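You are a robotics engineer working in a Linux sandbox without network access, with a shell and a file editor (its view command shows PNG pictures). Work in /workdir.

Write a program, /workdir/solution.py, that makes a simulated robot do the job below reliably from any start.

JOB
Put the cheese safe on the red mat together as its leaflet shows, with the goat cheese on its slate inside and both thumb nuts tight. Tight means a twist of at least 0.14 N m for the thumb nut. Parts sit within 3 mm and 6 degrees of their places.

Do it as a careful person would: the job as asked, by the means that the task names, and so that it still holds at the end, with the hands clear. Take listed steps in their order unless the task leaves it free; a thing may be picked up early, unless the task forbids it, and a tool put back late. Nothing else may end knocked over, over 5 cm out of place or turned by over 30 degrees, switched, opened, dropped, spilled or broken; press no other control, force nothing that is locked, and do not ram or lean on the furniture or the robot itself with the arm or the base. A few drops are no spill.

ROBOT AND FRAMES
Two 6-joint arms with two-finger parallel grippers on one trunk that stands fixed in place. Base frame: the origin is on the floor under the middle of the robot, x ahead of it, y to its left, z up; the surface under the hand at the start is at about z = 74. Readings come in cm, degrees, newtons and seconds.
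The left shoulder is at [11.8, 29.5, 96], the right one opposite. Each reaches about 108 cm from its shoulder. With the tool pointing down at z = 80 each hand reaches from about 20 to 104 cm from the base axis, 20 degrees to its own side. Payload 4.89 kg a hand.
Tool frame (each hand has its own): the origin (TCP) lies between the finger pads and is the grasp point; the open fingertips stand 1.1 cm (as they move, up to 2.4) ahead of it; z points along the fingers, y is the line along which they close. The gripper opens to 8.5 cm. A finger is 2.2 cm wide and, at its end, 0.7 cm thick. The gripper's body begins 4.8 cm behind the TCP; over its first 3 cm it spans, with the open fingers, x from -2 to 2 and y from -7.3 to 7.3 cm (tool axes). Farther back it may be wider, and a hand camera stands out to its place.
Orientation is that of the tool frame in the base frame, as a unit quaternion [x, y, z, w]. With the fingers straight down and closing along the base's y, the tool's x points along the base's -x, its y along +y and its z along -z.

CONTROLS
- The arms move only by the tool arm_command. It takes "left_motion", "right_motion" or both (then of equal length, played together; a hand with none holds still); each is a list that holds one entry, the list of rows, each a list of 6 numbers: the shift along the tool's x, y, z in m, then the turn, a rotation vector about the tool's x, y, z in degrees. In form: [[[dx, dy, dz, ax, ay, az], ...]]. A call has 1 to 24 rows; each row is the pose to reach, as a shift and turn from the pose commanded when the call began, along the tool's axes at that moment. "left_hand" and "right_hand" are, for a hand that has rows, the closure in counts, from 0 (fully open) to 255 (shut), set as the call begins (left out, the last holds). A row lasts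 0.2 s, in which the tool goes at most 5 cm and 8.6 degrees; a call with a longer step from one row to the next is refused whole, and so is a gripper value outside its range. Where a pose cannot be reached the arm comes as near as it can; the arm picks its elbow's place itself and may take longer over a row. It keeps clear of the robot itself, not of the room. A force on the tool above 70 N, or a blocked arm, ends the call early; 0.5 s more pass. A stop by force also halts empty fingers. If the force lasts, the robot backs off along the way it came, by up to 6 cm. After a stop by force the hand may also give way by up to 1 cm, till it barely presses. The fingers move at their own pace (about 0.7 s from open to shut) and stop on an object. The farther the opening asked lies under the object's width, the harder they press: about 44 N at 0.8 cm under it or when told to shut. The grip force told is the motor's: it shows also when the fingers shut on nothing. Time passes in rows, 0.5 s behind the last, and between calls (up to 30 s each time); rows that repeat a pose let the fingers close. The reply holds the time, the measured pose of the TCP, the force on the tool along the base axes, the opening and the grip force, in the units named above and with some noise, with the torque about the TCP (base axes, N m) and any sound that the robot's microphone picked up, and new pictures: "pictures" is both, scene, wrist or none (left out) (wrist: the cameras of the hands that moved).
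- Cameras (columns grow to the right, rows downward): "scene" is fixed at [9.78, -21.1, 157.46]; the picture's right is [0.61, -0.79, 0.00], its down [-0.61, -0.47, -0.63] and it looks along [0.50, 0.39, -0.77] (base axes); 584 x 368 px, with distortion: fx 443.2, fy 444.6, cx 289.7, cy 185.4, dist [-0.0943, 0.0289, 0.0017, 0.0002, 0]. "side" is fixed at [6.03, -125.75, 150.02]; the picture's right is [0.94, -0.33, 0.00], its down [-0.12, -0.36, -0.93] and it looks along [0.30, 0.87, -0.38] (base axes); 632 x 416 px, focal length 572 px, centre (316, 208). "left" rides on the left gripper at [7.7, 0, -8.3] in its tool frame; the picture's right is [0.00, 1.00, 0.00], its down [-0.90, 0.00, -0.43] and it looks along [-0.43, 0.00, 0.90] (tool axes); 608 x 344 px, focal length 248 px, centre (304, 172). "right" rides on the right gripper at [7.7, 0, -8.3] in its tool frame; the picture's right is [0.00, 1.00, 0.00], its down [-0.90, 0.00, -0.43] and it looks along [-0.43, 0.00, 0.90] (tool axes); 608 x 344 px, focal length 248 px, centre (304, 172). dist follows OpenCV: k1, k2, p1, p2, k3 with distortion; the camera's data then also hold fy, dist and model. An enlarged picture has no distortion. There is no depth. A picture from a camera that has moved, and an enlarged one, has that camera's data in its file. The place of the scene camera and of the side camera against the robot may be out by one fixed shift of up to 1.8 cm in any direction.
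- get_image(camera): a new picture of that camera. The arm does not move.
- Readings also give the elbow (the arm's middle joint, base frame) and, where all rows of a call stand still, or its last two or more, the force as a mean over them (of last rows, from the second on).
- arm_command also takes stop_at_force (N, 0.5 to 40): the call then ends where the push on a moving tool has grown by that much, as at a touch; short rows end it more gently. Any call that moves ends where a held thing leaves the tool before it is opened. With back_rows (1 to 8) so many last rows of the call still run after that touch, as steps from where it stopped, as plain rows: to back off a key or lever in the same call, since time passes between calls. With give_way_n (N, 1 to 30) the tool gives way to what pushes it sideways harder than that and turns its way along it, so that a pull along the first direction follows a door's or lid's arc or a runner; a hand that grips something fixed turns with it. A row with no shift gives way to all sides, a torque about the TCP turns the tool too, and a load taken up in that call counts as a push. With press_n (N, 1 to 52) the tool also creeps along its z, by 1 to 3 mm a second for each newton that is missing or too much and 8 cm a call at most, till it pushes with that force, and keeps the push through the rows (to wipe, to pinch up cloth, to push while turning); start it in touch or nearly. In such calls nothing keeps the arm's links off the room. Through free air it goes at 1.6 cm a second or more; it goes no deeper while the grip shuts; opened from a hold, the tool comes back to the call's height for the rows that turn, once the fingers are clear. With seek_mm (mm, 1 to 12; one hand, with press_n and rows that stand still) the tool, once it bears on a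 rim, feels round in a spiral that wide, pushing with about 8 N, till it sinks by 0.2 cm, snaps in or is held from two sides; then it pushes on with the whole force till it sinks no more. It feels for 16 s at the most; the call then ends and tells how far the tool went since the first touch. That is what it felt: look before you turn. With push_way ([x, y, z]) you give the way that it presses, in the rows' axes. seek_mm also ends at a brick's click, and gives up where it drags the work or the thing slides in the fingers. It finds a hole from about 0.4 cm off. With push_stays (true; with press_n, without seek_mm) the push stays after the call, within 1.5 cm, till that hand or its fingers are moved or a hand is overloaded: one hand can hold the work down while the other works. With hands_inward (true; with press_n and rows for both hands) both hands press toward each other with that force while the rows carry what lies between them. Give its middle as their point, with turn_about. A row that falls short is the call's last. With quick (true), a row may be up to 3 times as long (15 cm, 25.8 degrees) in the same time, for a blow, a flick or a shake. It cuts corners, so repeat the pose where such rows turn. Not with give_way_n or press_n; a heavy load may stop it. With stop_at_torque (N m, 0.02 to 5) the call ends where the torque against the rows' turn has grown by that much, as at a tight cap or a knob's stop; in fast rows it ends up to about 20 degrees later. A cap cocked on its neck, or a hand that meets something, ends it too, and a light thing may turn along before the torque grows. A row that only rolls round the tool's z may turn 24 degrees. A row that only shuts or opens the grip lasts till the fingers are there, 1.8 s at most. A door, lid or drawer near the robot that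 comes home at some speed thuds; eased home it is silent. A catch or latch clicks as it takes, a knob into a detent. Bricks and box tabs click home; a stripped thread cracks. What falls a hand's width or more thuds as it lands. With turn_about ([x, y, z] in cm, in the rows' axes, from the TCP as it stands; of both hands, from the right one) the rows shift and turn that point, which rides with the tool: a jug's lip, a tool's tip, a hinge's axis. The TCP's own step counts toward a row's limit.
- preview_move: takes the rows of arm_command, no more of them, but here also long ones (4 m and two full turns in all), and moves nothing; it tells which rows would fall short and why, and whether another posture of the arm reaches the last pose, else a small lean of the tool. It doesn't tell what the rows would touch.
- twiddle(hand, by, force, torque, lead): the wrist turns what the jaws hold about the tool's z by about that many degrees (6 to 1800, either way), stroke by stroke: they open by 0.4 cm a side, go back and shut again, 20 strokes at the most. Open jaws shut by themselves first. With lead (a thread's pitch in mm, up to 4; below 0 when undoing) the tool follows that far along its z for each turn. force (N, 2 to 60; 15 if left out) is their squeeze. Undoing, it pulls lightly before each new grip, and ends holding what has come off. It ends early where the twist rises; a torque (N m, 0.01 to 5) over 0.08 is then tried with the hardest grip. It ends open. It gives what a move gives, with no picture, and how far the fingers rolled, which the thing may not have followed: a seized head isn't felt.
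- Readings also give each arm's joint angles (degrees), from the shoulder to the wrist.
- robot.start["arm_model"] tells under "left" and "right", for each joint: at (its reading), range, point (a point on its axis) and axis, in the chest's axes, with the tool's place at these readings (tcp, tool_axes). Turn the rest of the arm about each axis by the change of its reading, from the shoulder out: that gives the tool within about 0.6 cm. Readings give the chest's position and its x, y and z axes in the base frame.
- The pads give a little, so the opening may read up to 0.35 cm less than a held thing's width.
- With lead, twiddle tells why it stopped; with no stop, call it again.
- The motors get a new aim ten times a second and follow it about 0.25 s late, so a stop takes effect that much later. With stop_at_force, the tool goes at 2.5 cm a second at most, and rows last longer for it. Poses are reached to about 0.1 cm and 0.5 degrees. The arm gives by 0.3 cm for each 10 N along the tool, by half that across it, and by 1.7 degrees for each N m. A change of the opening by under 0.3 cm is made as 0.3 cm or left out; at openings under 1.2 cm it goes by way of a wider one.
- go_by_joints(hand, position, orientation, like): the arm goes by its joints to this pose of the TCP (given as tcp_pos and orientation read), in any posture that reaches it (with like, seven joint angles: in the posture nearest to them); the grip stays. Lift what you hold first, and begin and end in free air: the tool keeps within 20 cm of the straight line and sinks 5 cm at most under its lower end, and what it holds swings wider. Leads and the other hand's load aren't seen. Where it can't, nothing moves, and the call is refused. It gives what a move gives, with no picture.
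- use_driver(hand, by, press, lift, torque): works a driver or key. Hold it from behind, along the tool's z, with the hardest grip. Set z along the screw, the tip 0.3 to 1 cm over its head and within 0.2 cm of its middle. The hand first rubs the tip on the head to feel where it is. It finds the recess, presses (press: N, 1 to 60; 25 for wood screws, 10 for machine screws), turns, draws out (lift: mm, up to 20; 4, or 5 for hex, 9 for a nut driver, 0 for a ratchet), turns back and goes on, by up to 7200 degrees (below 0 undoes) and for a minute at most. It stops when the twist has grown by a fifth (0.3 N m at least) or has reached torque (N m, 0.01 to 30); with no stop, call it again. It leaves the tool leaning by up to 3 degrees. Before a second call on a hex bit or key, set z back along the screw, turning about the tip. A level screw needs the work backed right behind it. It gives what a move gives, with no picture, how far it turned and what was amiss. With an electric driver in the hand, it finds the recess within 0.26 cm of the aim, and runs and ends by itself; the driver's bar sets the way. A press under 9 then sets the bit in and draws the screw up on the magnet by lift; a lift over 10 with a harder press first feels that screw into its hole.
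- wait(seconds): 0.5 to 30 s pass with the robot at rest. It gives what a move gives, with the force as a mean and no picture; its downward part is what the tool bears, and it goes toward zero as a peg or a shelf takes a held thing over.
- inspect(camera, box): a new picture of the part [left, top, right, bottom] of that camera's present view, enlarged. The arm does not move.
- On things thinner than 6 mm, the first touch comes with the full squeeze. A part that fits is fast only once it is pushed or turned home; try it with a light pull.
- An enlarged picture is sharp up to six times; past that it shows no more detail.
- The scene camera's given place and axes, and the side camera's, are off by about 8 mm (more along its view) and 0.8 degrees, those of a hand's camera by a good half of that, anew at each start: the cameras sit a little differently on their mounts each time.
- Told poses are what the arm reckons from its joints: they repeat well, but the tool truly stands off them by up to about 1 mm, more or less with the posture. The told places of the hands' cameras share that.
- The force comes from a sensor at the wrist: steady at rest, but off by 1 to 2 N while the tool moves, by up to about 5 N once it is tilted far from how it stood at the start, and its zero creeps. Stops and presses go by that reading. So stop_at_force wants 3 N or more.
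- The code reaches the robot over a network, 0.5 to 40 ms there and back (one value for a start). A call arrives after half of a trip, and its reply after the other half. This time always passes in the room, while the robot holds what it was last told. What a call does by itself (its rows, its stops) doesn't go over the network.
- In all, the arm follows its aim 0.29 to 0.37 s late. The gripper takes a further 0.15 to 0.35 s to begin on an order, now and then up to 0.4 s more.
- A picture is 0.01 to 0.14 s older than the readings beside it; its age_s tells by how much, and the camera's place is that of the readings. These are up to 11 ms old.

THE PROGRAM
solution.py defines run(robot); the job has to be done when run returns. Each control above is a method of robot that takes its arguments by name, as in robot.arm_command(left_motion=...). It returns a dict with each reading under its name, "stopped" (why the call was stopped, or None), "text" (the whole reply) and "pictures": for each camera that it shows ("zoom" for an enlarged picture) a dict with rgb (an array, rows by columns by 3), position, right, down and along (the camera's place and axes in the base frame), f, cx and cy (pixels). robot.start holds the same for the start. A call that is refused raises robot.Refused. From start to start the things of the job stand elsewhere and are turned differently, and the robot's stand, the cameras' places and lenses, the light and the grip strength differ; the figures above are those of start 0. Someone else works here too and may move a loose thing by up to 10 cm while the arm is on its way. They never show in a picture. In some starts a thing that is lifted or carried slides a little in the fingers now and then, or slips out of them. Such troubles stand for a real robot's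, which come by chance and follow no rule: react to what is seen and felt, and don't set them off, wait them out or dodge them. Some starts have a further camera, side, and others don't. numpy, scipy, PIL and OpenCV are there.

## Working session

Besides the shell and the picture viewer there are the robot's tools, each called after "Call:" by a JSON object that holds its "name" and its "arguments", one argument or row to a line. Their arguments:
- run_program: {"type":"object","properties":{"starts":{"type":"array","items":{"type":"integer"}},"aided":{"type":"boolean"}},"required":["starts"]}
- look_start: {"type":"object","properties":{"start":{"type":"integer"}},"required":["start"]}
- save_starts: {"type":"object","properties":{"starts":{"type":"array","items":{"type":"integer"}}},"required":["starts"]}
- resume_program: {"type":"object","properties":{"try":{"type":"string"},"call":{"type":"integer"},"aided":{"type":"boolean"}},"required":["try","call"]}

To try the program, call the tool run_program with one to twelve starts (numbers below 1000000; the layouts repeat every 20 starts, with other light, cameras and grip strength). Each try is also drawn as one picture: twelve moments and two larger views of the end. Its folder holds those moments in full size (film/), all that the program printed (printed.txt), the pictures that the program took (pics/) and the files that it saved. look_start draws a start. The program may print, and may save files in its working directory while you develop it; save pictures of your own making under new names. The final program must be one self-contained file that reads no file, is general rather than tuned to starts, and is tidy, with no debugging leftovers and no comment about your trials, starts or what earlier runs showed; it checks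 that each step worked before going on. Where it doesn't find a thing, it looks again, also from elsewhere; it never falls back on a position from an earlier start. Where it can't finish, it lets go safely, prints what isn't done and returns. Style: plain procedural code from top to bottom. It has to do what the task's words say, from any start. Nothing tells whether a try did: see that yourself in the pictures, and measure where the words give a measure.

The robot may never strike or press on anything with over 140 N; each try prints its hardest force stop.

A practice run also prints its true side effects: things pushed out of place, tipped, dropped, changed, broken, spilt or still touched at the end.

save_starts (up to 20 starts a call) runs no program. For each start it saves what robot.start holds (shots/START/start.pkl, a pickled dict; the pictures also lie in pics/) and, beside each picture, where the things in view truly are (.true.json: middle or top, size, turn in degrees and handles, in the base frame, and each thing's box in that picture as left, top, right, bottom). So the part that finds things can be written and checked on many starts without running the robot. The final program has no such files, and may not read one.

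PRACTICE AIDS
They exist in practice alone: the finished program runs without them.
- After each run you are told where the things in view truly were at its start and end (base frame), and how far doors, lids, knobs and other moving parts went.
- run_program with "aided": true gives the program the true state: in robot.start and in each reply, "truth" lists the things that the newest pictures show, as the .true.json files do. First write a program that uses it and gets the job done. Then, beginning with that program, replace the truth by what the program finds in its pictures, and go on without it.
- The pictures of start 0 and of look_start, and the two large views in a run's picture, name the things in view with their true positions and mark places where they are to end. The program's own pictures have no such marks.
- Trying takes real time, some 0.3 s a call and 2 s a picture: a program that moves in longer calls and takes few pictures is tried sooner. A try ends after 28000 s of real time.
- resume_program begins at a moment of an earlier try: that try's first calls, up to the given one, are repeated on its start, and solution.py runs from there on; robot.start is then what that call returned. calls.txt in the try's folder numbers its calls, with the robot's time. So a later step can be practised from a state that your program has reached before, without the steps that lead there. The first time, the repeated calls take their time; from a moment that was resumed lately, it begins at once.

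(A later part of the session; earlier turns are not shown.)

```bash
cd /workdir; ls runs | tail -20; ls runs/017_start20 | head -80; cat runs/017_start20/printed.txt | head -150
```

```text
015_start106
015_start107
015_start108
015_start109
015_start110
015_start111
016_start112
016_start113
016_start114
016_start115
016_start116
016_start117
016_start118
016_start119
017_start20
017_start21
017_start22
017_start23
017_start24
017_start25
calls.txt
film
film.png
fit001_slate.jpg
fit002_slate.jpg
fit003_slate.jpg
fit004_frame.jpg
fit005_slate.jpg
fit006_frame.jpg
fit007_frame.jpg
fit008_slate.jpg
fit009_chees.jpg
fit010_chees.jpg
fit011_chees.jpg
fit012_frame.jpg
fit013_chees.jpg
fit014_frame.jpg
fit015_frame.jpg
fit016_chees.jpg
fit017_panel.jpg
fit018_panel.jpg
fit019_panel.jpg
fit020_frame.jpg
fit021_frame.jpg
fit022_panel.jpg
fit023_panel.jpg
fit024_panel.jpg
fit025_panel.jpg
fit026_frame.jpg
fit027_frame.jpg
fit028_panel.jpg
fit029_panel.jpg
fit030_panel.jpg
fit031_panel.jpg
fit032_frame.jpg
fit033_frame.jpg
fit034_panel.jpg
fit035_panel.jpg
fit036_panel.jpg
fit037_panel.jpg
fit038_frame.jpg
fit039_panel.jpg
fit040_panel.jpg
fit041_frame.jpg
fit042_frame.jpg
fit043_panel.jpg
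fit044_frame.jpg
fit045.pkl
fit045_panel.jpg
fit046_roof.jpg
fit047_roof.jpg
fit048_roof.jpg
fit049_frame.jpg
fit050.pkl
fit050_frame.jpg
fit051.pkl
fit051_frame.jpg
pics
printed.txt
solution.py
survey1.jpg
survey1.pkl
survey2.jpg
survey2.pkl
survey3.jpg
survey3.pkl
survey4.jpg
survey4.pkl
survey5.jpg
survey5.pkl
survey6.jpg
survey6.pkl
survey7.jpg
survey7.pkl
survey8.jpg
survey8.pkl
survey9.jpg
survey9.pkl
studs [1.09 0.3  0.95 0.39] [ 58.98   4.79  74.07  -0.     0.09 -96.58]
SURVEY 2 [ 58.98   4.79 -96.58] [('slate', [72.5, 7.8, 74.0, 18.2]), ('cheese', [67.2, 25.5, 74.0, 0.0]), ('panel', [50.8, 21.5, 74.5, 86.8]), ('panel', [55.0, 21.5, 74.5, 86.8]), ('panel', [46.8, 21.5, 74.5, 90.4]), ('panel', [42.2, 21.8, 74.5, 90.4]), ('roof', [39.5, -4.2, 74.0, 37.6]), ('thumb nut', [71.2, -3.2, 74.0, 0.0]), ('thumb nut', [42.5, 10.0, 74.0, 0.0])]
grip slate left [72.5   7.75 74.   18.21] roll -145 clear 1.77
  [001 t=136 slate 0.99/0.99 n=110 [72.56  7.64 74.01  0.06  0.19 18.92]]
  [002 t=141 slate 1.00/1.00 n=110 [72.53  7.62 73.99  0.24  0.01 18.86]]
  [003 t=165 slate 0.97/0.97 n=148 [59.07  4.79 87.36 -0.04 -0.14 -6.42]]
in hand [ 0.02 -0.02 -0.03 -0.06 -0.34  0.23] 0.97
  [004 t=165 frame 0.88/0.46 n=568 [ 59.19   4.7   74.02  -0.01   0.02 -96.7 ]]
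  [005 t=172 slate 0.97/0.97 n=176 [59.13  4.65 76.74  0.12  0.29 -6.91]]
in hand [ 0.01 -0.01 -0.02 -0.13 -0.34  0.25] 0.97
  [006 t=172 frame 0.92/0.92 n=493 [ 59.2    4.69  73.98   0.02  -0.02 -96.72]]
lowered False [ 0.02 -0.    0.1  -0.05  0.27 -0.26]
  [007 t=190 frame 0.85/0.85 n=703 [ 59.18   4.72  74.01  -0.     0.02 -96.69]]
  [008 t=190 slate 0.99/0.99 n=178 [59.15  4.71 74.88  0.22  0.16 -6.97]]
sits slate [-0.04 -0.02  0.07  0.2   0.16 -0.28] 0.99
grip cheese left [67.25 25.5  74.    0.  ] roll -37 clear 2.32
  [009 t=201 cheese 1.00/1.00 n=108 [67.39 25.47 73.99  0.16  0.07  0.  ]]
  [010 t=206 cheese 1.00/1.00 n=108 [67.4  25.45 74.02  0.06  0.1   0.  ]]
  [011 t=223 cheese 0.95/0.68 n=159 [59.07  4.79 87.26  0.09  0.35 -6.19]]
in hand [-0.13 -0.01 -0.05  0.01  0.42 -0.  ] 0.95
  [012 t=223 frame 0.86/0.86 n=605 [ 59.19   4.71  74.     0.01   0.   -96.7 ]]
  [013 t=228 cheese 0.94/0.94 n=171 [59.2   4.69 78.12 -0.18 -0.07 -6.7 ]]
in hand [-0.13 -0.02 -0.05 -0.02  0.36  0.  ] 0.94
  [014 t=228 frame 0.86/0.86 n=457 [ 59.18   4.69  74.01   0.02  -0.01 -96.72]]
lowered False [ 0.05  0.02  0.03 -0.23  0.02  0.07]
  [015 t=245 frame 0.88/0.88 n=630 [ 59.19   4.72  74.01   0.     0.02 -96.72]]
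  [016 t=245 cheese 0.97/0.96 n=216 [59.26  4.73 76.09  0.07  0.11 -6.72]]
sits cheese [ 0.07  0.02 -0.02  0.05  0.1   0.  ] 0.97
grip panel left [50.75 21.5  74.5  86.79] roll -84 clear 0.92
  [017 t=254 panel 0.93/0.59 n=161 [50.88 21.7  74.53 -0.47 -0.4  90.17]]
  [018 t=259 panel 0.94/0.83 n=81 [50.78 21.6  74.49 -0.28  0.41 90.18]]
  [019 t=277 panel 0.98/0.98 n=130 [ 64.41   4.01  86.49  -0.38  -0.45 -96.53]]
in hand [ 0.03 -0.02 -0.24  0.02 -0.45  0.03] 0.98
  [020 t=277 frame 0.88/0.88 n=485 [ 59.17   4.68  74.     0.01   0.03 -96.73]]
lowered True [ 0.03 -0.    9.1  -0.07 -0.07 -0.14]
lowered True [ 0.02 -0.03  7.89 -0.07 -0.07 -0.14]
lowered True [ 0.03 -0.01  0.64 -0.07 -0.07 -0.14]
lowered False [ 0.03 -0.01  0.64 -0.07 -0.07 -0.14]
  [021 t=308 frame 0.90/0.90 n=808 [ 59.18   4.69  73.99   0.01   0.02 -96.69]]
  [022 t=308 panel 0.85/0.85 n=112 [ 64.43   4.06  75.19   0.47  -0.42 -96.61]]
sits panel [ 0.01  0.03 -0.    0.56  0.05  0.08] 0.85
grip panel left [55.   21.5  74.5  86.79] roll -85 clear 3.0
  [023 t=315 panel 0.92/0.59 n=121 [54.99 21.69 74.52 -0.05  0.05 90.19]]
  [024 t=320 panel 0.94/0.94 n=81 [55.02 21.63 74.47 -0.44  0.22 90.26]]
  [025 t=337 panel 0.98/0.98 n=129 [59.74  9.83 86.74 -0.31  0.17 -6.23]]
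in hand [-0.05 -0.03  0.   -0.08  0.02  0.09] 0.98
  [026 t=337 frame 0.89/0.89 n=458 [ 59.22   4.7   74.01  -0.    -0.01 -96.71]]
lowered True [-0.05 -0.04  9.09  0.25  0.39 -0.09]
lowered True [-0.03 -0.03  7.88  0.25  0.39 -0.09]
lowered True [ 0.02 -0.02  0.52  0.26  0.27 -0.09]
lowered False [ 0.02 -0.03  0.02  0.26  0.27 -0.09]
  [027 t=364 frame 0.88/0.88 n=740 [ 59.22   4.7   74.01  -0.01   0.   -96.76]]
  [028 t=364 panel 0.83/0.83 n=160 [59.88  9.92 75.19  0.03 -0.13 -6.59]]
sits panel [ 0.04  0.01 -0.02  0.05 -0.13  0.18] 0.83
grip panel left [46.75 21.5  74.5  90.41] roll -80 clear 1.15
  [029 t=373 panel 0.96/0.92 n=101 [46.61 21.7  74.54 -0.03  0.05 90.16]]
  [030 t=377 panel 0.92/0.92 n=115 [46.7  21.77 74.59 -0.07 -0.87 90.35]]
  [031 t=395 panel 0.97/0.97 n=131 [ 54.08   5.22  86.65   0.18  -0.06 -96.52]]
in hand [ 0.09 -0.02 -0.06  0.    0.12  0.08] 0.97
  [032 t=395 frame 0.85/0.85 n=370 [ 59.18   4.7   74.     0.02   0.03 -96.79]]
lowered True [-0.   -0.06  9.09 -0.09  0.33  0.05]
lowered True [ 0.01 -0.02  7.94 -0.09  0.33  0.21]
lowered True [ 0.    0.01  0.48 -0.09  0.33  0.05]
lowered False [-0.01  0.01  0.03 -0.09  0.33  0.05]
  [033 t=427 frame 0.91/0.91 n=683 [ 59.2    4.73  73.98   0.01   0.02 -96.76]]
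  [034 t=427 panel 0.88/0.88 n=112 [ 54.03   5.35  75.15   0.51  -0.25 -96.48]]
sits panel [-0.01  0.05 -0.03  0.48  0.18  0.29] 0.88
grip panel left [42.25 21.75 74.5  90.41] roll -79 clear 3.0
  [035 t=434 panel 0.98/0.88 n=121 [42.46 21.68 74.54 -0.32 -0.22 90.2 ]]
  [036 t=439 panel 0.91/0.91 n=81 [42.51 21.77 74.56 -0.21 -0.99 90.42]]
  [037 t=456 panel 0.89/0.88 n=135 [58.6  -0.51 87.25 -0.07  0.22 -6.25]]
in hand [-0.01  0.    0.54  0.06  0.4   0.18] 0.89
  [038 t=456 frame 0.86/0.86 n=338 [ 59.16   4.68  74.01  -0.01   0.02 -96.71]]
lowered True [-0.    0.01  9.12 -0.38  0.02  0.13]
lowered False [-0.04 -0.02  9.07 -0.38  0.02  0.13]
  [039 t=464 panel 0.93/0.85 n=101 [58.64 -0.55 83.67 -0.18  0.57 -6.52]]
in hand [ 0.1   0.01 -0.04  0.15  0.92  0.26] 0.93
  [040 t=467 panel 0.90/0.84 n=166 [58.52 -0.53 86.7   0.17 -1.17 -6.33]]
in hand [ 0.13  0.03 -0.04  0.18 -0.45  0.46] 0.9
  [041 t=467 frame 0.85/0.85 n=333 [ 59.17   4.69  74.     0.01   0.   -96.72]]
lowered True [ 0.01 -0.01  9.07 -0.07 -0.24 -0.04]
lowered True [-0.01 -0.01  7.89 -0.07 -0.24 -0.04]
lowered True [ 0.01 -0.01  0.55 -0.07 -0.24 -0.04]
lowered False [-0.02 -0.04  0.03 -0.08 -0.12 -0.04]
  [042 t=498 frame 0.89/0.89 n=613 [ 59.17   4.69  74.    -0.     0.01 -96.76]]
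  [043 t=498 panel 0.81/0.81 n=113 [58.78 -0.58 75.28  0.1  -0.45 -6.88]]
sits panel [ 0.23 -0.03  0.07  0.12 -0.45 -0.13] 0.81
  [044 t=503 frame 0.87/0.87 n=516 [ 59.18   4.7   73.99   0.01   0.02 -96.77]]
  [045 t=503 panel 0.61/0.59 n=171 [58.63 -0.57 75.13 -0.37 -0.64 -6.27]]
sits panel [ 0.07 -0.05 -0.06 -0.36 -0.66  0.5 ] 0.61
grip roof left [39.5  -4.25 74.   37.55] roll -12 clear 3.0
  [046 t=515 roof 0.95/0.95 n=128 [39.61 -4.31 73.96  0.48 -0.4  38.24]]
  [047 t=520 roof 0.99/0.99 n=84 [39.59 -4.33 73.99  0.26 -0.4  38.28]]
  [048 t=538 roof 0.87/0.87 n=161 [62.38  4.32 87.37  0.1   0.07 -6.43]]
in hand [-0.06 -0.02  0.07 -0.06  0.13 -0.01] 0.87
  [049 t=538 frame 0.92/0.92 n=277 [ 59.18   4.68  74.    -0.03   0.03 -96.72]]
lowered False [ 0.03  0.01  0.03  0.06 -0.02  0.06]
  [050 t=566 frame 0.24/0.22 n=468 [ 59.19   4.69  74.     0.01  -0.01 -96.76]]
  [051 t=572 frame 0.19/0.03 n=629 [ 58.56   4.18  74.    -0.     0.   -94.22]]
Setback: the roof does not sit in its place
SURVEY 3 [ 59.18   4.68 -96.72] [('thumb nut', [71.2, -3.2, 74.0, 0.0]), ('thumb nut', [42.5, 10.2, 74.0, 0.0])]
Setback: no roof is to be seen
SURVEY 4 [ 59.18   4.68 -96.72] [('thumb nut', [71.2, -3.2, 74.0, 0.0]), ('thumb nut', [42.5, 10.0, 74.0, 0.0])]
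Setback: no roof is to be seen
SURVEY 5 [ 59.18   4.68 -96.72] [('thumb nut', [71.2, -3.2, 74.0, 0.0]), ('thumb nut', [42.5, 10.0, 74.0, 0.0])]
Setback: no roof is to be seen
SURVEY 6 [ 59.18   4.68 -96.72] [('thumb nut', [71.2, -3.2, 74.0, 0.0]), ('thumb nut', [42.5, 10.0, 74.0, 0.0])]
Setback: no roof is to be seen
SURVEY 7 [ 59.18   4.68 -96.72] [('thumb nut', [71.2, -3.2, 74.0, 0.0]), ('thumb nut', [42.5, 10.0, 74.0, 0.0])]
Setback: no roof is to be seen
SURVEY 8 [ 59.18   4.68 -96.72] [('thumb nut', [71.2, -3.2, 74.0, 0.0]), ('thumb nut', [42.5, 10.0, 74.0, 0.0])]
Setback: no roof is to be seen
SURVEY 9 [ 59.18   4.68 -96.72] [('thumb nut', [71.2, -3.2, 74.0, 0.0]), ('thumb nut', [42.5, 10.0, 74.0, 0.0])]
Setback: no roof is to be seen
Not finished (eight tries at one step failed). Parts not in place: roof, thumb nut, thumb nut. Thumb nuts not tight: 2.
```

View /workdir/runs/017_start20/film.png

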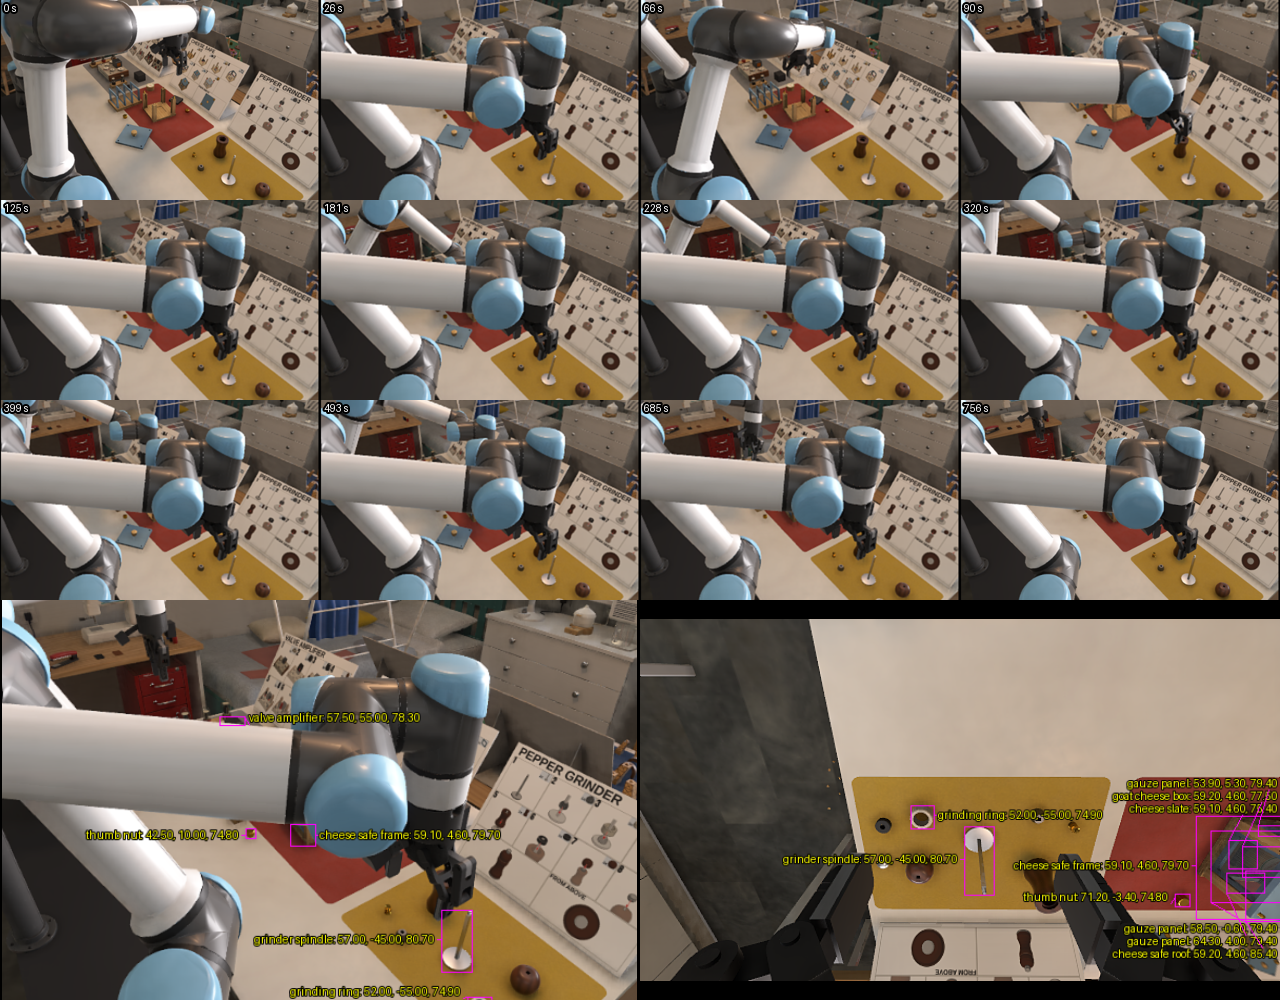

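```bash
cd /workdir; cat dev/mont.py; cat dev/off.py; cd runs/017_start20; python - <<'E'
import cv2,numpy as np
ims=[cv2.imread(f) for f in ['fit043_panel.jpg','fit045_panel.jpg','fit050_frame.jpg','fit051_frame.jpg']]
cv2.imwrite('/tmp/m.jpg',np.vstack(ims))
E
```

```text
import sys,cv2,numpy as np
out=sys.argv[1]; cols=int(sys.argv[2]); fs=sys.argv[3:]
ims=[cv2.imread(f) for f in fs]
h=max(i.shape[0] for i in ims); w=max(i.shape[1] for i in ims)
rows=(len(ims)+cols-1)//cols
M=np.zeros((rows*h,cols*w,3),np.uint8)
for k,i in enumerate(ims): M[k//cols*h:k//cols*h+i.shape[0],k%cols*w:k%cols*w+i.shape[1]]=i
cv2.imwrite(out,M)
import sys,pickle,time,glob
src=''.join(open('/workdir/src/'+f).read() for f in('a_base.py','b_arm.py','c_see.py','d_find.py'))
exec(src)
cv2.setNumThreads(1)
np.set_printoptions(precision=3,suppress=True,linewidth=200)
def mk(d,mount=None):
    v=SimpleNamespace(**d); v.image=cv2.GaussianBlur(v.lens['rgb'].astype(np.float32),(0,0),0.7)
    if mount is not None: v.pose=v.told@mount
    return v
def rundir(s): return glob.glob(f'/workdir/runs/01[456]_start{s}')[0]
def survey_data(s,mounts=None):
    v,t=pickle.load(open(rundir(s)+'/survey.pkl','rb'))
    return [mk(d,mounts and mounts[d['hand']]) for d in v],t
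def calib_data(s): return [mk(d) for d in pickle.load(open(rundir(s)+'/calib.pkl','rb'))]
def true_poses(t,name): return [shift(*x['centre'][:2],x['foot_top_z'][0])@turn(z=x['yaw']) for x in t if x['name']==name]
def draw(m,pose,k=2,im=None):
    if im is None: im=cv2.resize(m.view.lens['rgb'][:,:,::-1],None,fx=k,fy=k,interpolation=cv2.INTER_CUBIC)
    u=project(m.view.lens,apply(inv(m.view.pose)@pose,m.points)); e=edge_errors(m,m.view.pose,pose)
    ok=(m.weight>0.15)&(abs(e)<0.03+0.5/m.scale)
    for p,o in zip(u,ok): cv2.circle(im,(int((p[0]*k-.5)*16),int((p[1]*k-.5)*16)),18,(0,255,0) if o else (255,0,255),-1,cv2.LINE_AA,4)
    return im
```

View /tmp/m.jpg

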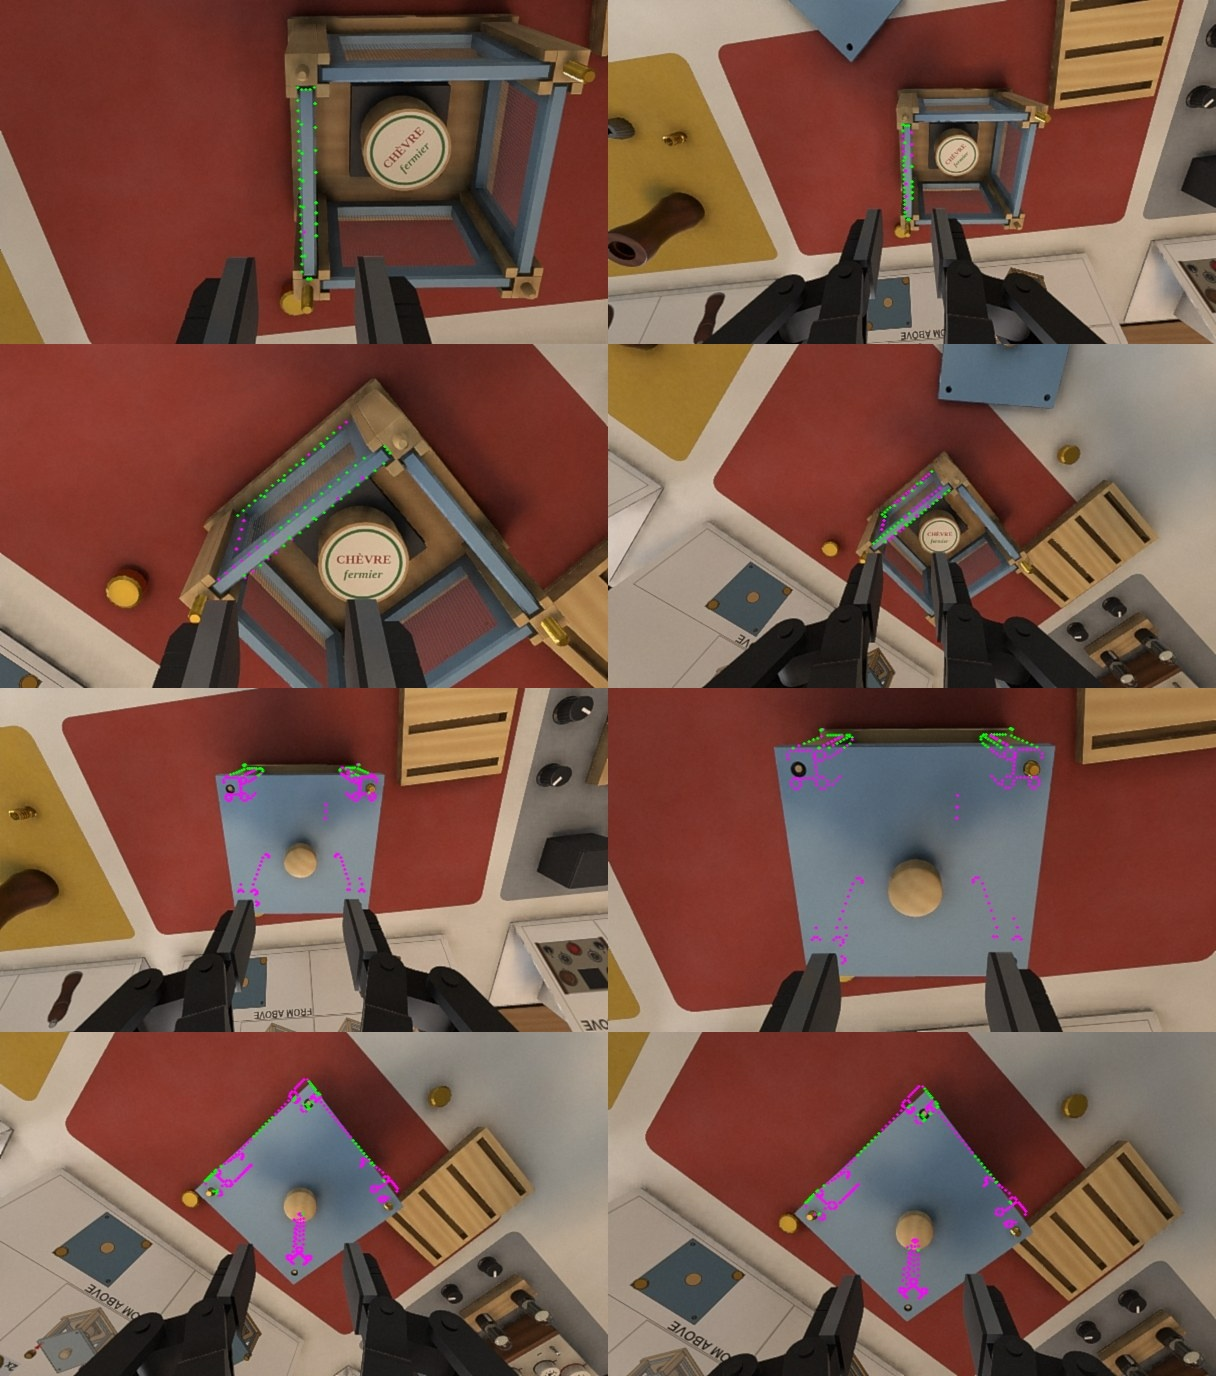

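```bash
cd /workdir; grep -v '^  \[' runs/017_start24/printed.txt | sed -n '20,140p' | cut -c1-260; ls -la runs/017_start24/printed.txt runs/017_start24/solution.py; tail -3 runs/017_start2*/calls.txt | cut -c1-200
```

```text
sits panel [ 0.15 -0.03 -0.24 -1.27  0.56  0.24] 0.72
Setback: the panel does not sit in its place
SURVEY 3 [  60.3    -0.05 -101.5 ] [('panel', [44.5, 15.8, 74.5, 86.8]), ('panel', [48.8, 15.5, 74.5, 86.8]), ('panel', [65.2, -0.8, 75.2, 79.6]), ('panel', [53.0, 15.5, 74.5, 86.8]), ('roof', [51.0, -17.8, 74.0, 67.2]), ('thumb nut', [41.8, -6.0, 74.0, 0.0]),
grip panel right [44.5  15.75 74.5  86.79] roll 42 clear 1.15
in hand [-0.39  0.03  0.18  0.12  1.51 -0.28] 0.9
lowered True [ 0.    0.    9.1  -0.02 -0.25 -0.  ]
lowered False [ 0.    0.    8.85 -0.02 -0.25 -0.  ]
in hand [-0.52  0.04  0.26  0.23  2.18 -0.43] 0.97
in hand [-0.34  0.05  0.16  0.38  1.3  -0.38] 0.85
lowered True [-0.01 -0.01  9.06 -0.14 -0.02  0.08]
lowered False [ 0.01 -0.    8.77 -0.14 -0.02  0.08]
in hand [-0.5   0.06  0.23  0.43  2.12 -0.39] 0.98
in hand [-0.55  0.09  0.27  0.59  2.35 -0.53] 0.88
lowered True [ 0.    0.    9.23  0.13 -0.35 -0.08]
lowered False [ 0.04  0.11  8.94  0.11 -0.18 -0.08]
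in hand [-0.62  0.09  0.28  0.63  2.85 -0.49] 0.94
in hand [-1.    0.12  0.24  0.73  5.08 -0.68] 0.88
lowered False [-0.06  0.04  9.23 -0.11 -0.01  0.29]
in hand [-0.95  0.1  -0.04  0.81  5.36 -0.55] 0.88
in hand [-0.81  0.13  0.41  0.73  3.71 -0.67] 0.84
lowered False [-0.03 -0.01  9.48  0.15 -0.39  0.11]
in hand [-0.83  0.15  0.43  0.91  3.74 -0.6 ] 0.93
Setback: the panel does not go into its place
SURVEY 4 [  60.23   -0.01 -101.17] [('panel', [44.5, 15.2, 74.5, 86.8]), ('panel', [48.8, 15.8, 74.5, 86.8]), ('panel', [52.8, 15.5, 74.5, 86.8]), ('panel', [65.2, -1.0, 75.2, 75.9]), ('roof', [51.0, -17.8, 74.0, 67.2]), ('thumb nut', [41.8, -6.0, 74.0, 0.0]),
grip panel right [44.5  15.25 74.5  86.79] roll 42 clear 1.15
in hand [ 0.45 -0.02  0.66 -0.11 -4.56 -0.09] 0.77
lowered True [-0.04  0.02  9.12 -0.01  0.3   0.02]
lowered False [-0.04 -0.03  8.8  -0.01  0.3   0.02]
in hand [ 0.38 -0.01  0.69  0.02 -4.15 -0.24] 0.96
in hand [ 0.7   0.01  1.01  0.02 -7.74 -0.16] 0.99
lowered True [-0.03 -0.05  9.08 -0.07  0.11  0.06]
lowered False [-0.02 -0.04  8.9  -0.07  0.11  0.06]
in hand [ 0.77  0.01  0.92  0.01 -7.99 -0.1 ] 0.96
in hand [ 0.69  0.02  0.99  0.07 -7.64 -0.22] 0.98
lowered True [-0.03 -0.01  9.13 -0.19  0.19  0.18]
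lowered False [ 0.01 -0.07  8.91 -0.19  0.19  0.18]
in hand [ 0.76  0.    0.84  0.04 -7.8  -0.14] 1.0
in hand [ 0.71  0.01  0.7   0.09 -7.24 -0.21] 1.0
lowered True [ 0.05 -0.02  9.08  0.02 -0.22 -0.12]
lowered False [-0.   -0.03  8.65  0.09 -0.13 -0.12]
in hand [ 0.78 -0.02  0.67 -0.01 -7.63 -0.16] 1.0
in hand [ 0.74 -0.01  0.77 -0.02 -7.61 -0.18] 1.0
lowered True [ 0.01 -0.07  9.11  0.12  0.17  0.19]
lowered False [ 0.03 -0.07  8.7   0.14  0.    0.19]
in hand [ 0.78 -0.01  0.73  0.01 -7.74 -0.16] 1.0
Setback: the panel does not go into its place
SURVEY 5 [  60.23   -0.02 -101.19] [('panel', [48.8, 15.8, 74.5, 86.8]), ('panel', [53.0, 15.5, 74.5, 86.8]), ('panel', [44.5, 16.0, 74.5, 86.8]), ('panel', [65.5, -0.8, 75.2, 83.2]), ('roof', [51.2, -17.8, 74.0, 67.2]), ('thumb nut', [41.8, -6.0, 74.0, 0.0]),
grip panel right [48.75 15.75 74.5  86.79] roll 44 clear 1.15
in hand [-0.01 -0.01  0.02  0.03 -0.12 -0.16] 0.97
lowered True [-0.02 -0.05  9.1  -0.23  0.13 -0.13]
lowered False [-0.01 -0.04  8.54 -0.14  0.06 -0.13]
in hand [-0.06 -0.01  0.04  0.08  0.13 -0.25] 1.0
in hand [ 0.   -0.    0.01  0.07 -0.19 -0.2 ] 0.95
lowered True [ 0.   -0.01  9.04  0.07 -0.    0.07]
lowered False [-0.    0.01  8.57  0.07 -0.    0.07]
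in hand [-0.07 -0.    0.05  0.12  0.15 -0.25] 0.98
in hand [-0.   -0.01  0.01  0.05 -0.15 -0.21] 0.95
lowered True [ 0.05 -0.02  9.04 -0.13  0.03 -0.27]
lowered False [ 0.02  0.01  8.53 -0.06  0.12 -0.27]
in hand [-0.12 -0.01  0.08  0.03  0.42 -0.27] 0.95
in hand [ 0.01 -0.01  0.01  0.04 -0.24 -0.26] 0.95
lowered True [0.02 0.02 9.09 0.   0.1  0.05]
lowered False [ 0.01  0.05  8.55  0.02 -0.06  0.05]
in hand [-0.06 -0.    0.04  0.12  0.08 -0.25] 0.97
in hand [ 0.01 -0.    0.01  0.08 -0.22 -0.21] 0.95
lowered True [-0.02 -0.04  9.12 -0.13  0.29  0.07]
lowered False [-0.03 -0.05  8.56 -0.13  0.29  0.07]
in hand [-0.05  0.01  0.04  0.18  0.07 -0.26] 0.97
Setback: the panel does not go into its place
SURVEY 6 [  60.24   -0.03 -101.15] [('panel', [48.8, 15.5, 74.5, 86.8]), ('panel', [53.0, 15.5, 74.5, 86.8]), ('panel', [44.5, 16.0, 74.5, 86.8]), ('panel', [65.5, -0.8, 75.2, 83.2]), ('roof', [51.2, -17.8, 74.0, 67.2]), ('thumb nut', [41.8, -6.0, 74.0, 0.0]),
grip panel right [48.75 15.5  74.5  86.79] roll 44 clear 1.15
in hand [-0.04  0.01  0.03  0.16 -0.02 -0.18] 0.97
lowered True [0.03 0.01 9.08 0.07 0.09 0.12]
lowered False [ 0.05 -0.    8.56 -0.    0.01  0.12]
in hand [-0.16  0.02  0.09  0.24  0.57 -0.29] 1.0
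in hand [-0.02  0.01  0.02  0.14 -0.07 -0.17] 0.96
lowered True [ 0.04  0.    9.11 -0.22  0.27  0.11]
lowered False [ 0.04 -0.03  8.6  -0.13  0.2   0.11]
in hand [-0.12  0.01  0.07  0.2   0.4  -0.3 ] 0.97
in hand [-0.03  0.    0.02  0.12 -0.07 -0.21] 0.96
lowered True [ 0.04 -0.03  9.04  0.06 -0.13  0.13]
lowered False [ 0.06 -0.02  8.56  0.06 -0.13  0.13]
in hand [-0.16  0.01  0.09  0.16  0.58 -0.31] 1.0
in hand [-0.32  0.05  0.19  0.33  1.35 -0.44] 0.93
lowered True [ 0.01  0.01  9.1  -0.21  0.18 -0.1 ]
lowered False [ 0.   -0.    8.81 -0.14  0.27 -0.1 ]
in hand [-0.44  0.05  0.22  0.35  1.97 -0.47] 0.98
in hand [-0.42  0.03  0.23  0.18  1.9  -0.52] 0.83
lowered True [-0.02 -0.04  9.05 -0.39  0.32 -0.07]
lowered False [-0.04 -0.04  8.9  -0.3   0.24 -0.07]
in hand [-0.53  0.06  0.28  0.36  2.39 -0.57] 0.98
Setback: the panel does not go into its place
SURVEY 7 [  60.26   -0.02 -101.17] [('panel', [44.5, 15.8, 74.5, 86.8]), ('panel', [48.8, 15.0, 74.5, 86.8]), ('panel', [65.5, -0.8, 75.2, 79.6]), ('panel', [53.0, 15.5, 74.5, 86.8]), ('roof', [51.0, -17.8, 74.0, 67.2]), ('thumb nut', [41.8, -6.0, 74.0, 0.0]),
grip panel right [44.5  15.75 74.5  86.79] roll 42 clear 1.15
in hand [-0.01 -0.03  0.06 -0.11  0.02 -0.12] 0.95
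lowered True [-0.01 -0.04  9.12 -0.33 -0.2  -0.2 ]
lowered False [ 0.04 -0.05  8.54 -0.33 -0.2  -0.2 ]
in hand [-0.08 -0.02  0.1  -0.05  0.34 -0.22] 1.0
in hand [-0.01 -0.02  0.06 -0.01 -0.01 -0.21] 0.95
lowered True [ 0.02  0.    9.11 -0.02  0.03 -0.16]
lowered False [ 0.06  0.03  8.52  0.   -0.13 -0.16]
in hand [-0.1  -0.    0.11  0.07  0.44 -0.23] 1.0
in hand [-0.01 -0.01  0.06  0.03  0.02 -0.2 ] 0.95
lowered True [ 0.02  0.03  9.08  0.02  0.06 -0.14]
lowered False [ 0.02  0.03  8.53 -0.06 -0.03 -0.14]
in hand [-0.1  -0.    0.11  0.08  0.42 -0.22] 0.93
in hand [-0.05 -0.    0.09  0.08  0.23 -0.3 ] 0.94
lowered True [ 0.01 -0.03  9.14 -0.27 -0.19 -0.01]
lowered False [ 0.02 -0.03  8.59 -0.29 -0.03 -0.01]
in hand [-0.17  0.01  0.15  0.14  0.74 -0.35] 0.97
in hand [-0.02  0.    0.07  0.14  0.07 -0.25] 0.96
lowered True [-0.   -0.02  9.1  -0.   -0.08  0.32]
lowered False [ 0.01 -0.02  8.55 -0.09 -0.01  0.32]
in hand [-0.13  0.    0.13  0.13  0.61 -0.31] 1.0
Setback: the panel does not go into its place
SURVEY 8 [  60.25    0.01 -101.12] [('panel', [48.8, 15.0, 74.5, 86.8]), ('panel', [45.8, 16.0, 74.5, 86.8]), ('panel', [52.8, 15.5, 74.5, 86.8]), ('panel', [65.2, -1.2, 75.2, 79.6]), ('roof', [51.2, -17.8, 74.0, 67.2]), ('thumb nut', [41.8, -6.0, 74.0, 0.0]),
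grip panel right [48.75 15.   74.5  86.79] roll 44 clear 0.1
in hand [ 0.06  0.04  0.52  0.33 -7.87 -0.18] 0.9
lowered True [-0.04 -0.05  9.07 -0.1   0.11  0.19]
lowered False [-0.03 -0.01  8.53 -0.01  0.04  0.19]
in hand [ 0.07  0.03  0.5   0.35 -7.87 -0.25] 0.99
-rw-r--r-- 1 agent agent 22852 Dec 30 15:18 runs/017_start24/printed.txt
-rw-r--r-- 1 agent agent 46993 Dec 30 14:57 runs/017_start24/solution.pytail: option used in invalid context -- 3
```

```bash
cd /workdir; for s in 21 22 23 25; do echo == $s; grep -E 'Setback|SOUND|STOP|sits' runs/017_start$s/printed.txt | head -24| cut -c1-200; done; nproc; free -g | head -2
```

```text
== 21
sits slate [-0.02 -0.03  0.04 -0.02  0.08 -0.4 ] 0.99
sits cheese [ 0.01  0.03 -0.02  0.    0.15  0.  ] 0.95
sits panel [-0.01  0.03 -0.    0.37  0.09 -0.37] 0.69
sits panel [ 0.02  0.02  0.04  0.23 -0.09  0.06] 0.67
sits panel [-0.01  0.05 -0.01  0.33  0.15 -0.03] 0.73
sits panel [ 0.01 -0.03  0.06  0.04 -0.05 -0.05] 0.66
Setback: the roof does not sit in its place
Setback: no roof is to be seen
Setback: no roof is to be seen
Setback: no roof is to be seen
Setback: no roof is to be seen
Setback: no roof is to be seen
Setback: no roof is to be seen
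Setback: no roof is to be seen
== 22
Setback: the slate is not where it seemed to be
sits slate [-0.05 -0.02  0.03  0.19 -0.13 -0.18] 1.0
sits cheese [ 0.01  0.03 -0.02  0.05  0.16 -0.  ] 0.97
sits panel [-0.    0.01 -0.03 -0.03  0.12  0.33] 0.89
sits panel [ 0.    0.03 -0.02  0.03  0.2   0.17] 0.75
sits panel [ 0.03  0.    0.05  0.06 -0.24  0.15] 0.93
sits panel [ 0.02 -0.01  0.02 -0.06 -0.1   0.37] 0.77
Setback: the roof does not sit in its place
Setback: no roof is to be seen
Setback: no roof is to be seen
Setback: no roof is to be seen
Setback: no roof is to be seen
Setback: no roof is to be seen
Setback: no roof is to be seen
Setback: no roof is to be seen
== 23
sits slate [-0.02  0.02  0.04  0.2   0.04  0.17] 0.99
sits cheese [ 0.06 -0.04 -0.02  0.03  0.12  0.  ] 0.95
sits panel [ 0.   -0.14  0.01 -1.27  0.05  0.05] 0.77
sits panel [-0.   -0.18 -0.02 -1.09  0.02  0.04] 0.83
sits panel [ 0.01 -0.14  0.04 -1.24 -0.07  0.11] 0.82
sits panel [-0.02  0.2  -0.04  1.15  0.19  0.23] 0.77
Setback: the roof does not sit in its place
Setback: no roof is to be seen
Setback: no roof is to be seen
Setback: no roof is to be seen
Setback: no roof is to be seen
Setback: no roof is to be seen
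Setback: no roof is to be seen
Setback: no roof is to be seen
== 25
sits slate [-0.02  0.01  0.05 -0.09  0.05  0.3 ] 1.0
sits cheese [-0.04 -0.03 -0.02  0.08  0.12 -0.  ] 0.95
sits panel [ 0.06  0.04  0.    0.14 -0.33  0.65] 0.81
sits panel [ 0.21  0.07  0.1   0.53 -0.59  0.06] 0.79
sits panel [ 0.22  0.09  0.1   0.89 -0.61 -0.  ] 0.81
sits panel [ 0.12 -0.04 -0.13 -1.12  2.    0.33] 0.64
sits panel [ 0.01  0.06  0.03  0.62 -0.1   0.23] 0.7
SOUND 540.3 thud
STOP 540.3 stopped in row 7 (right hand): the held thing left the tool; the commanded pose is now the measured one [39.89, -18.94, 93.89]
Setback: the roof slipped out of the fingers
Setback: the roof does not sit in its place
Setback: no roof is to be seen
Setback: no roof is to be seen
Setback: no roof is to be seen
Setback: no roof is to be seen
Setback: no roof is to be seen
Setback: no roof is to be seen
2
               total        used        free      shared  buff/cache   available
Mem:               3           0           3           0           0           3
```

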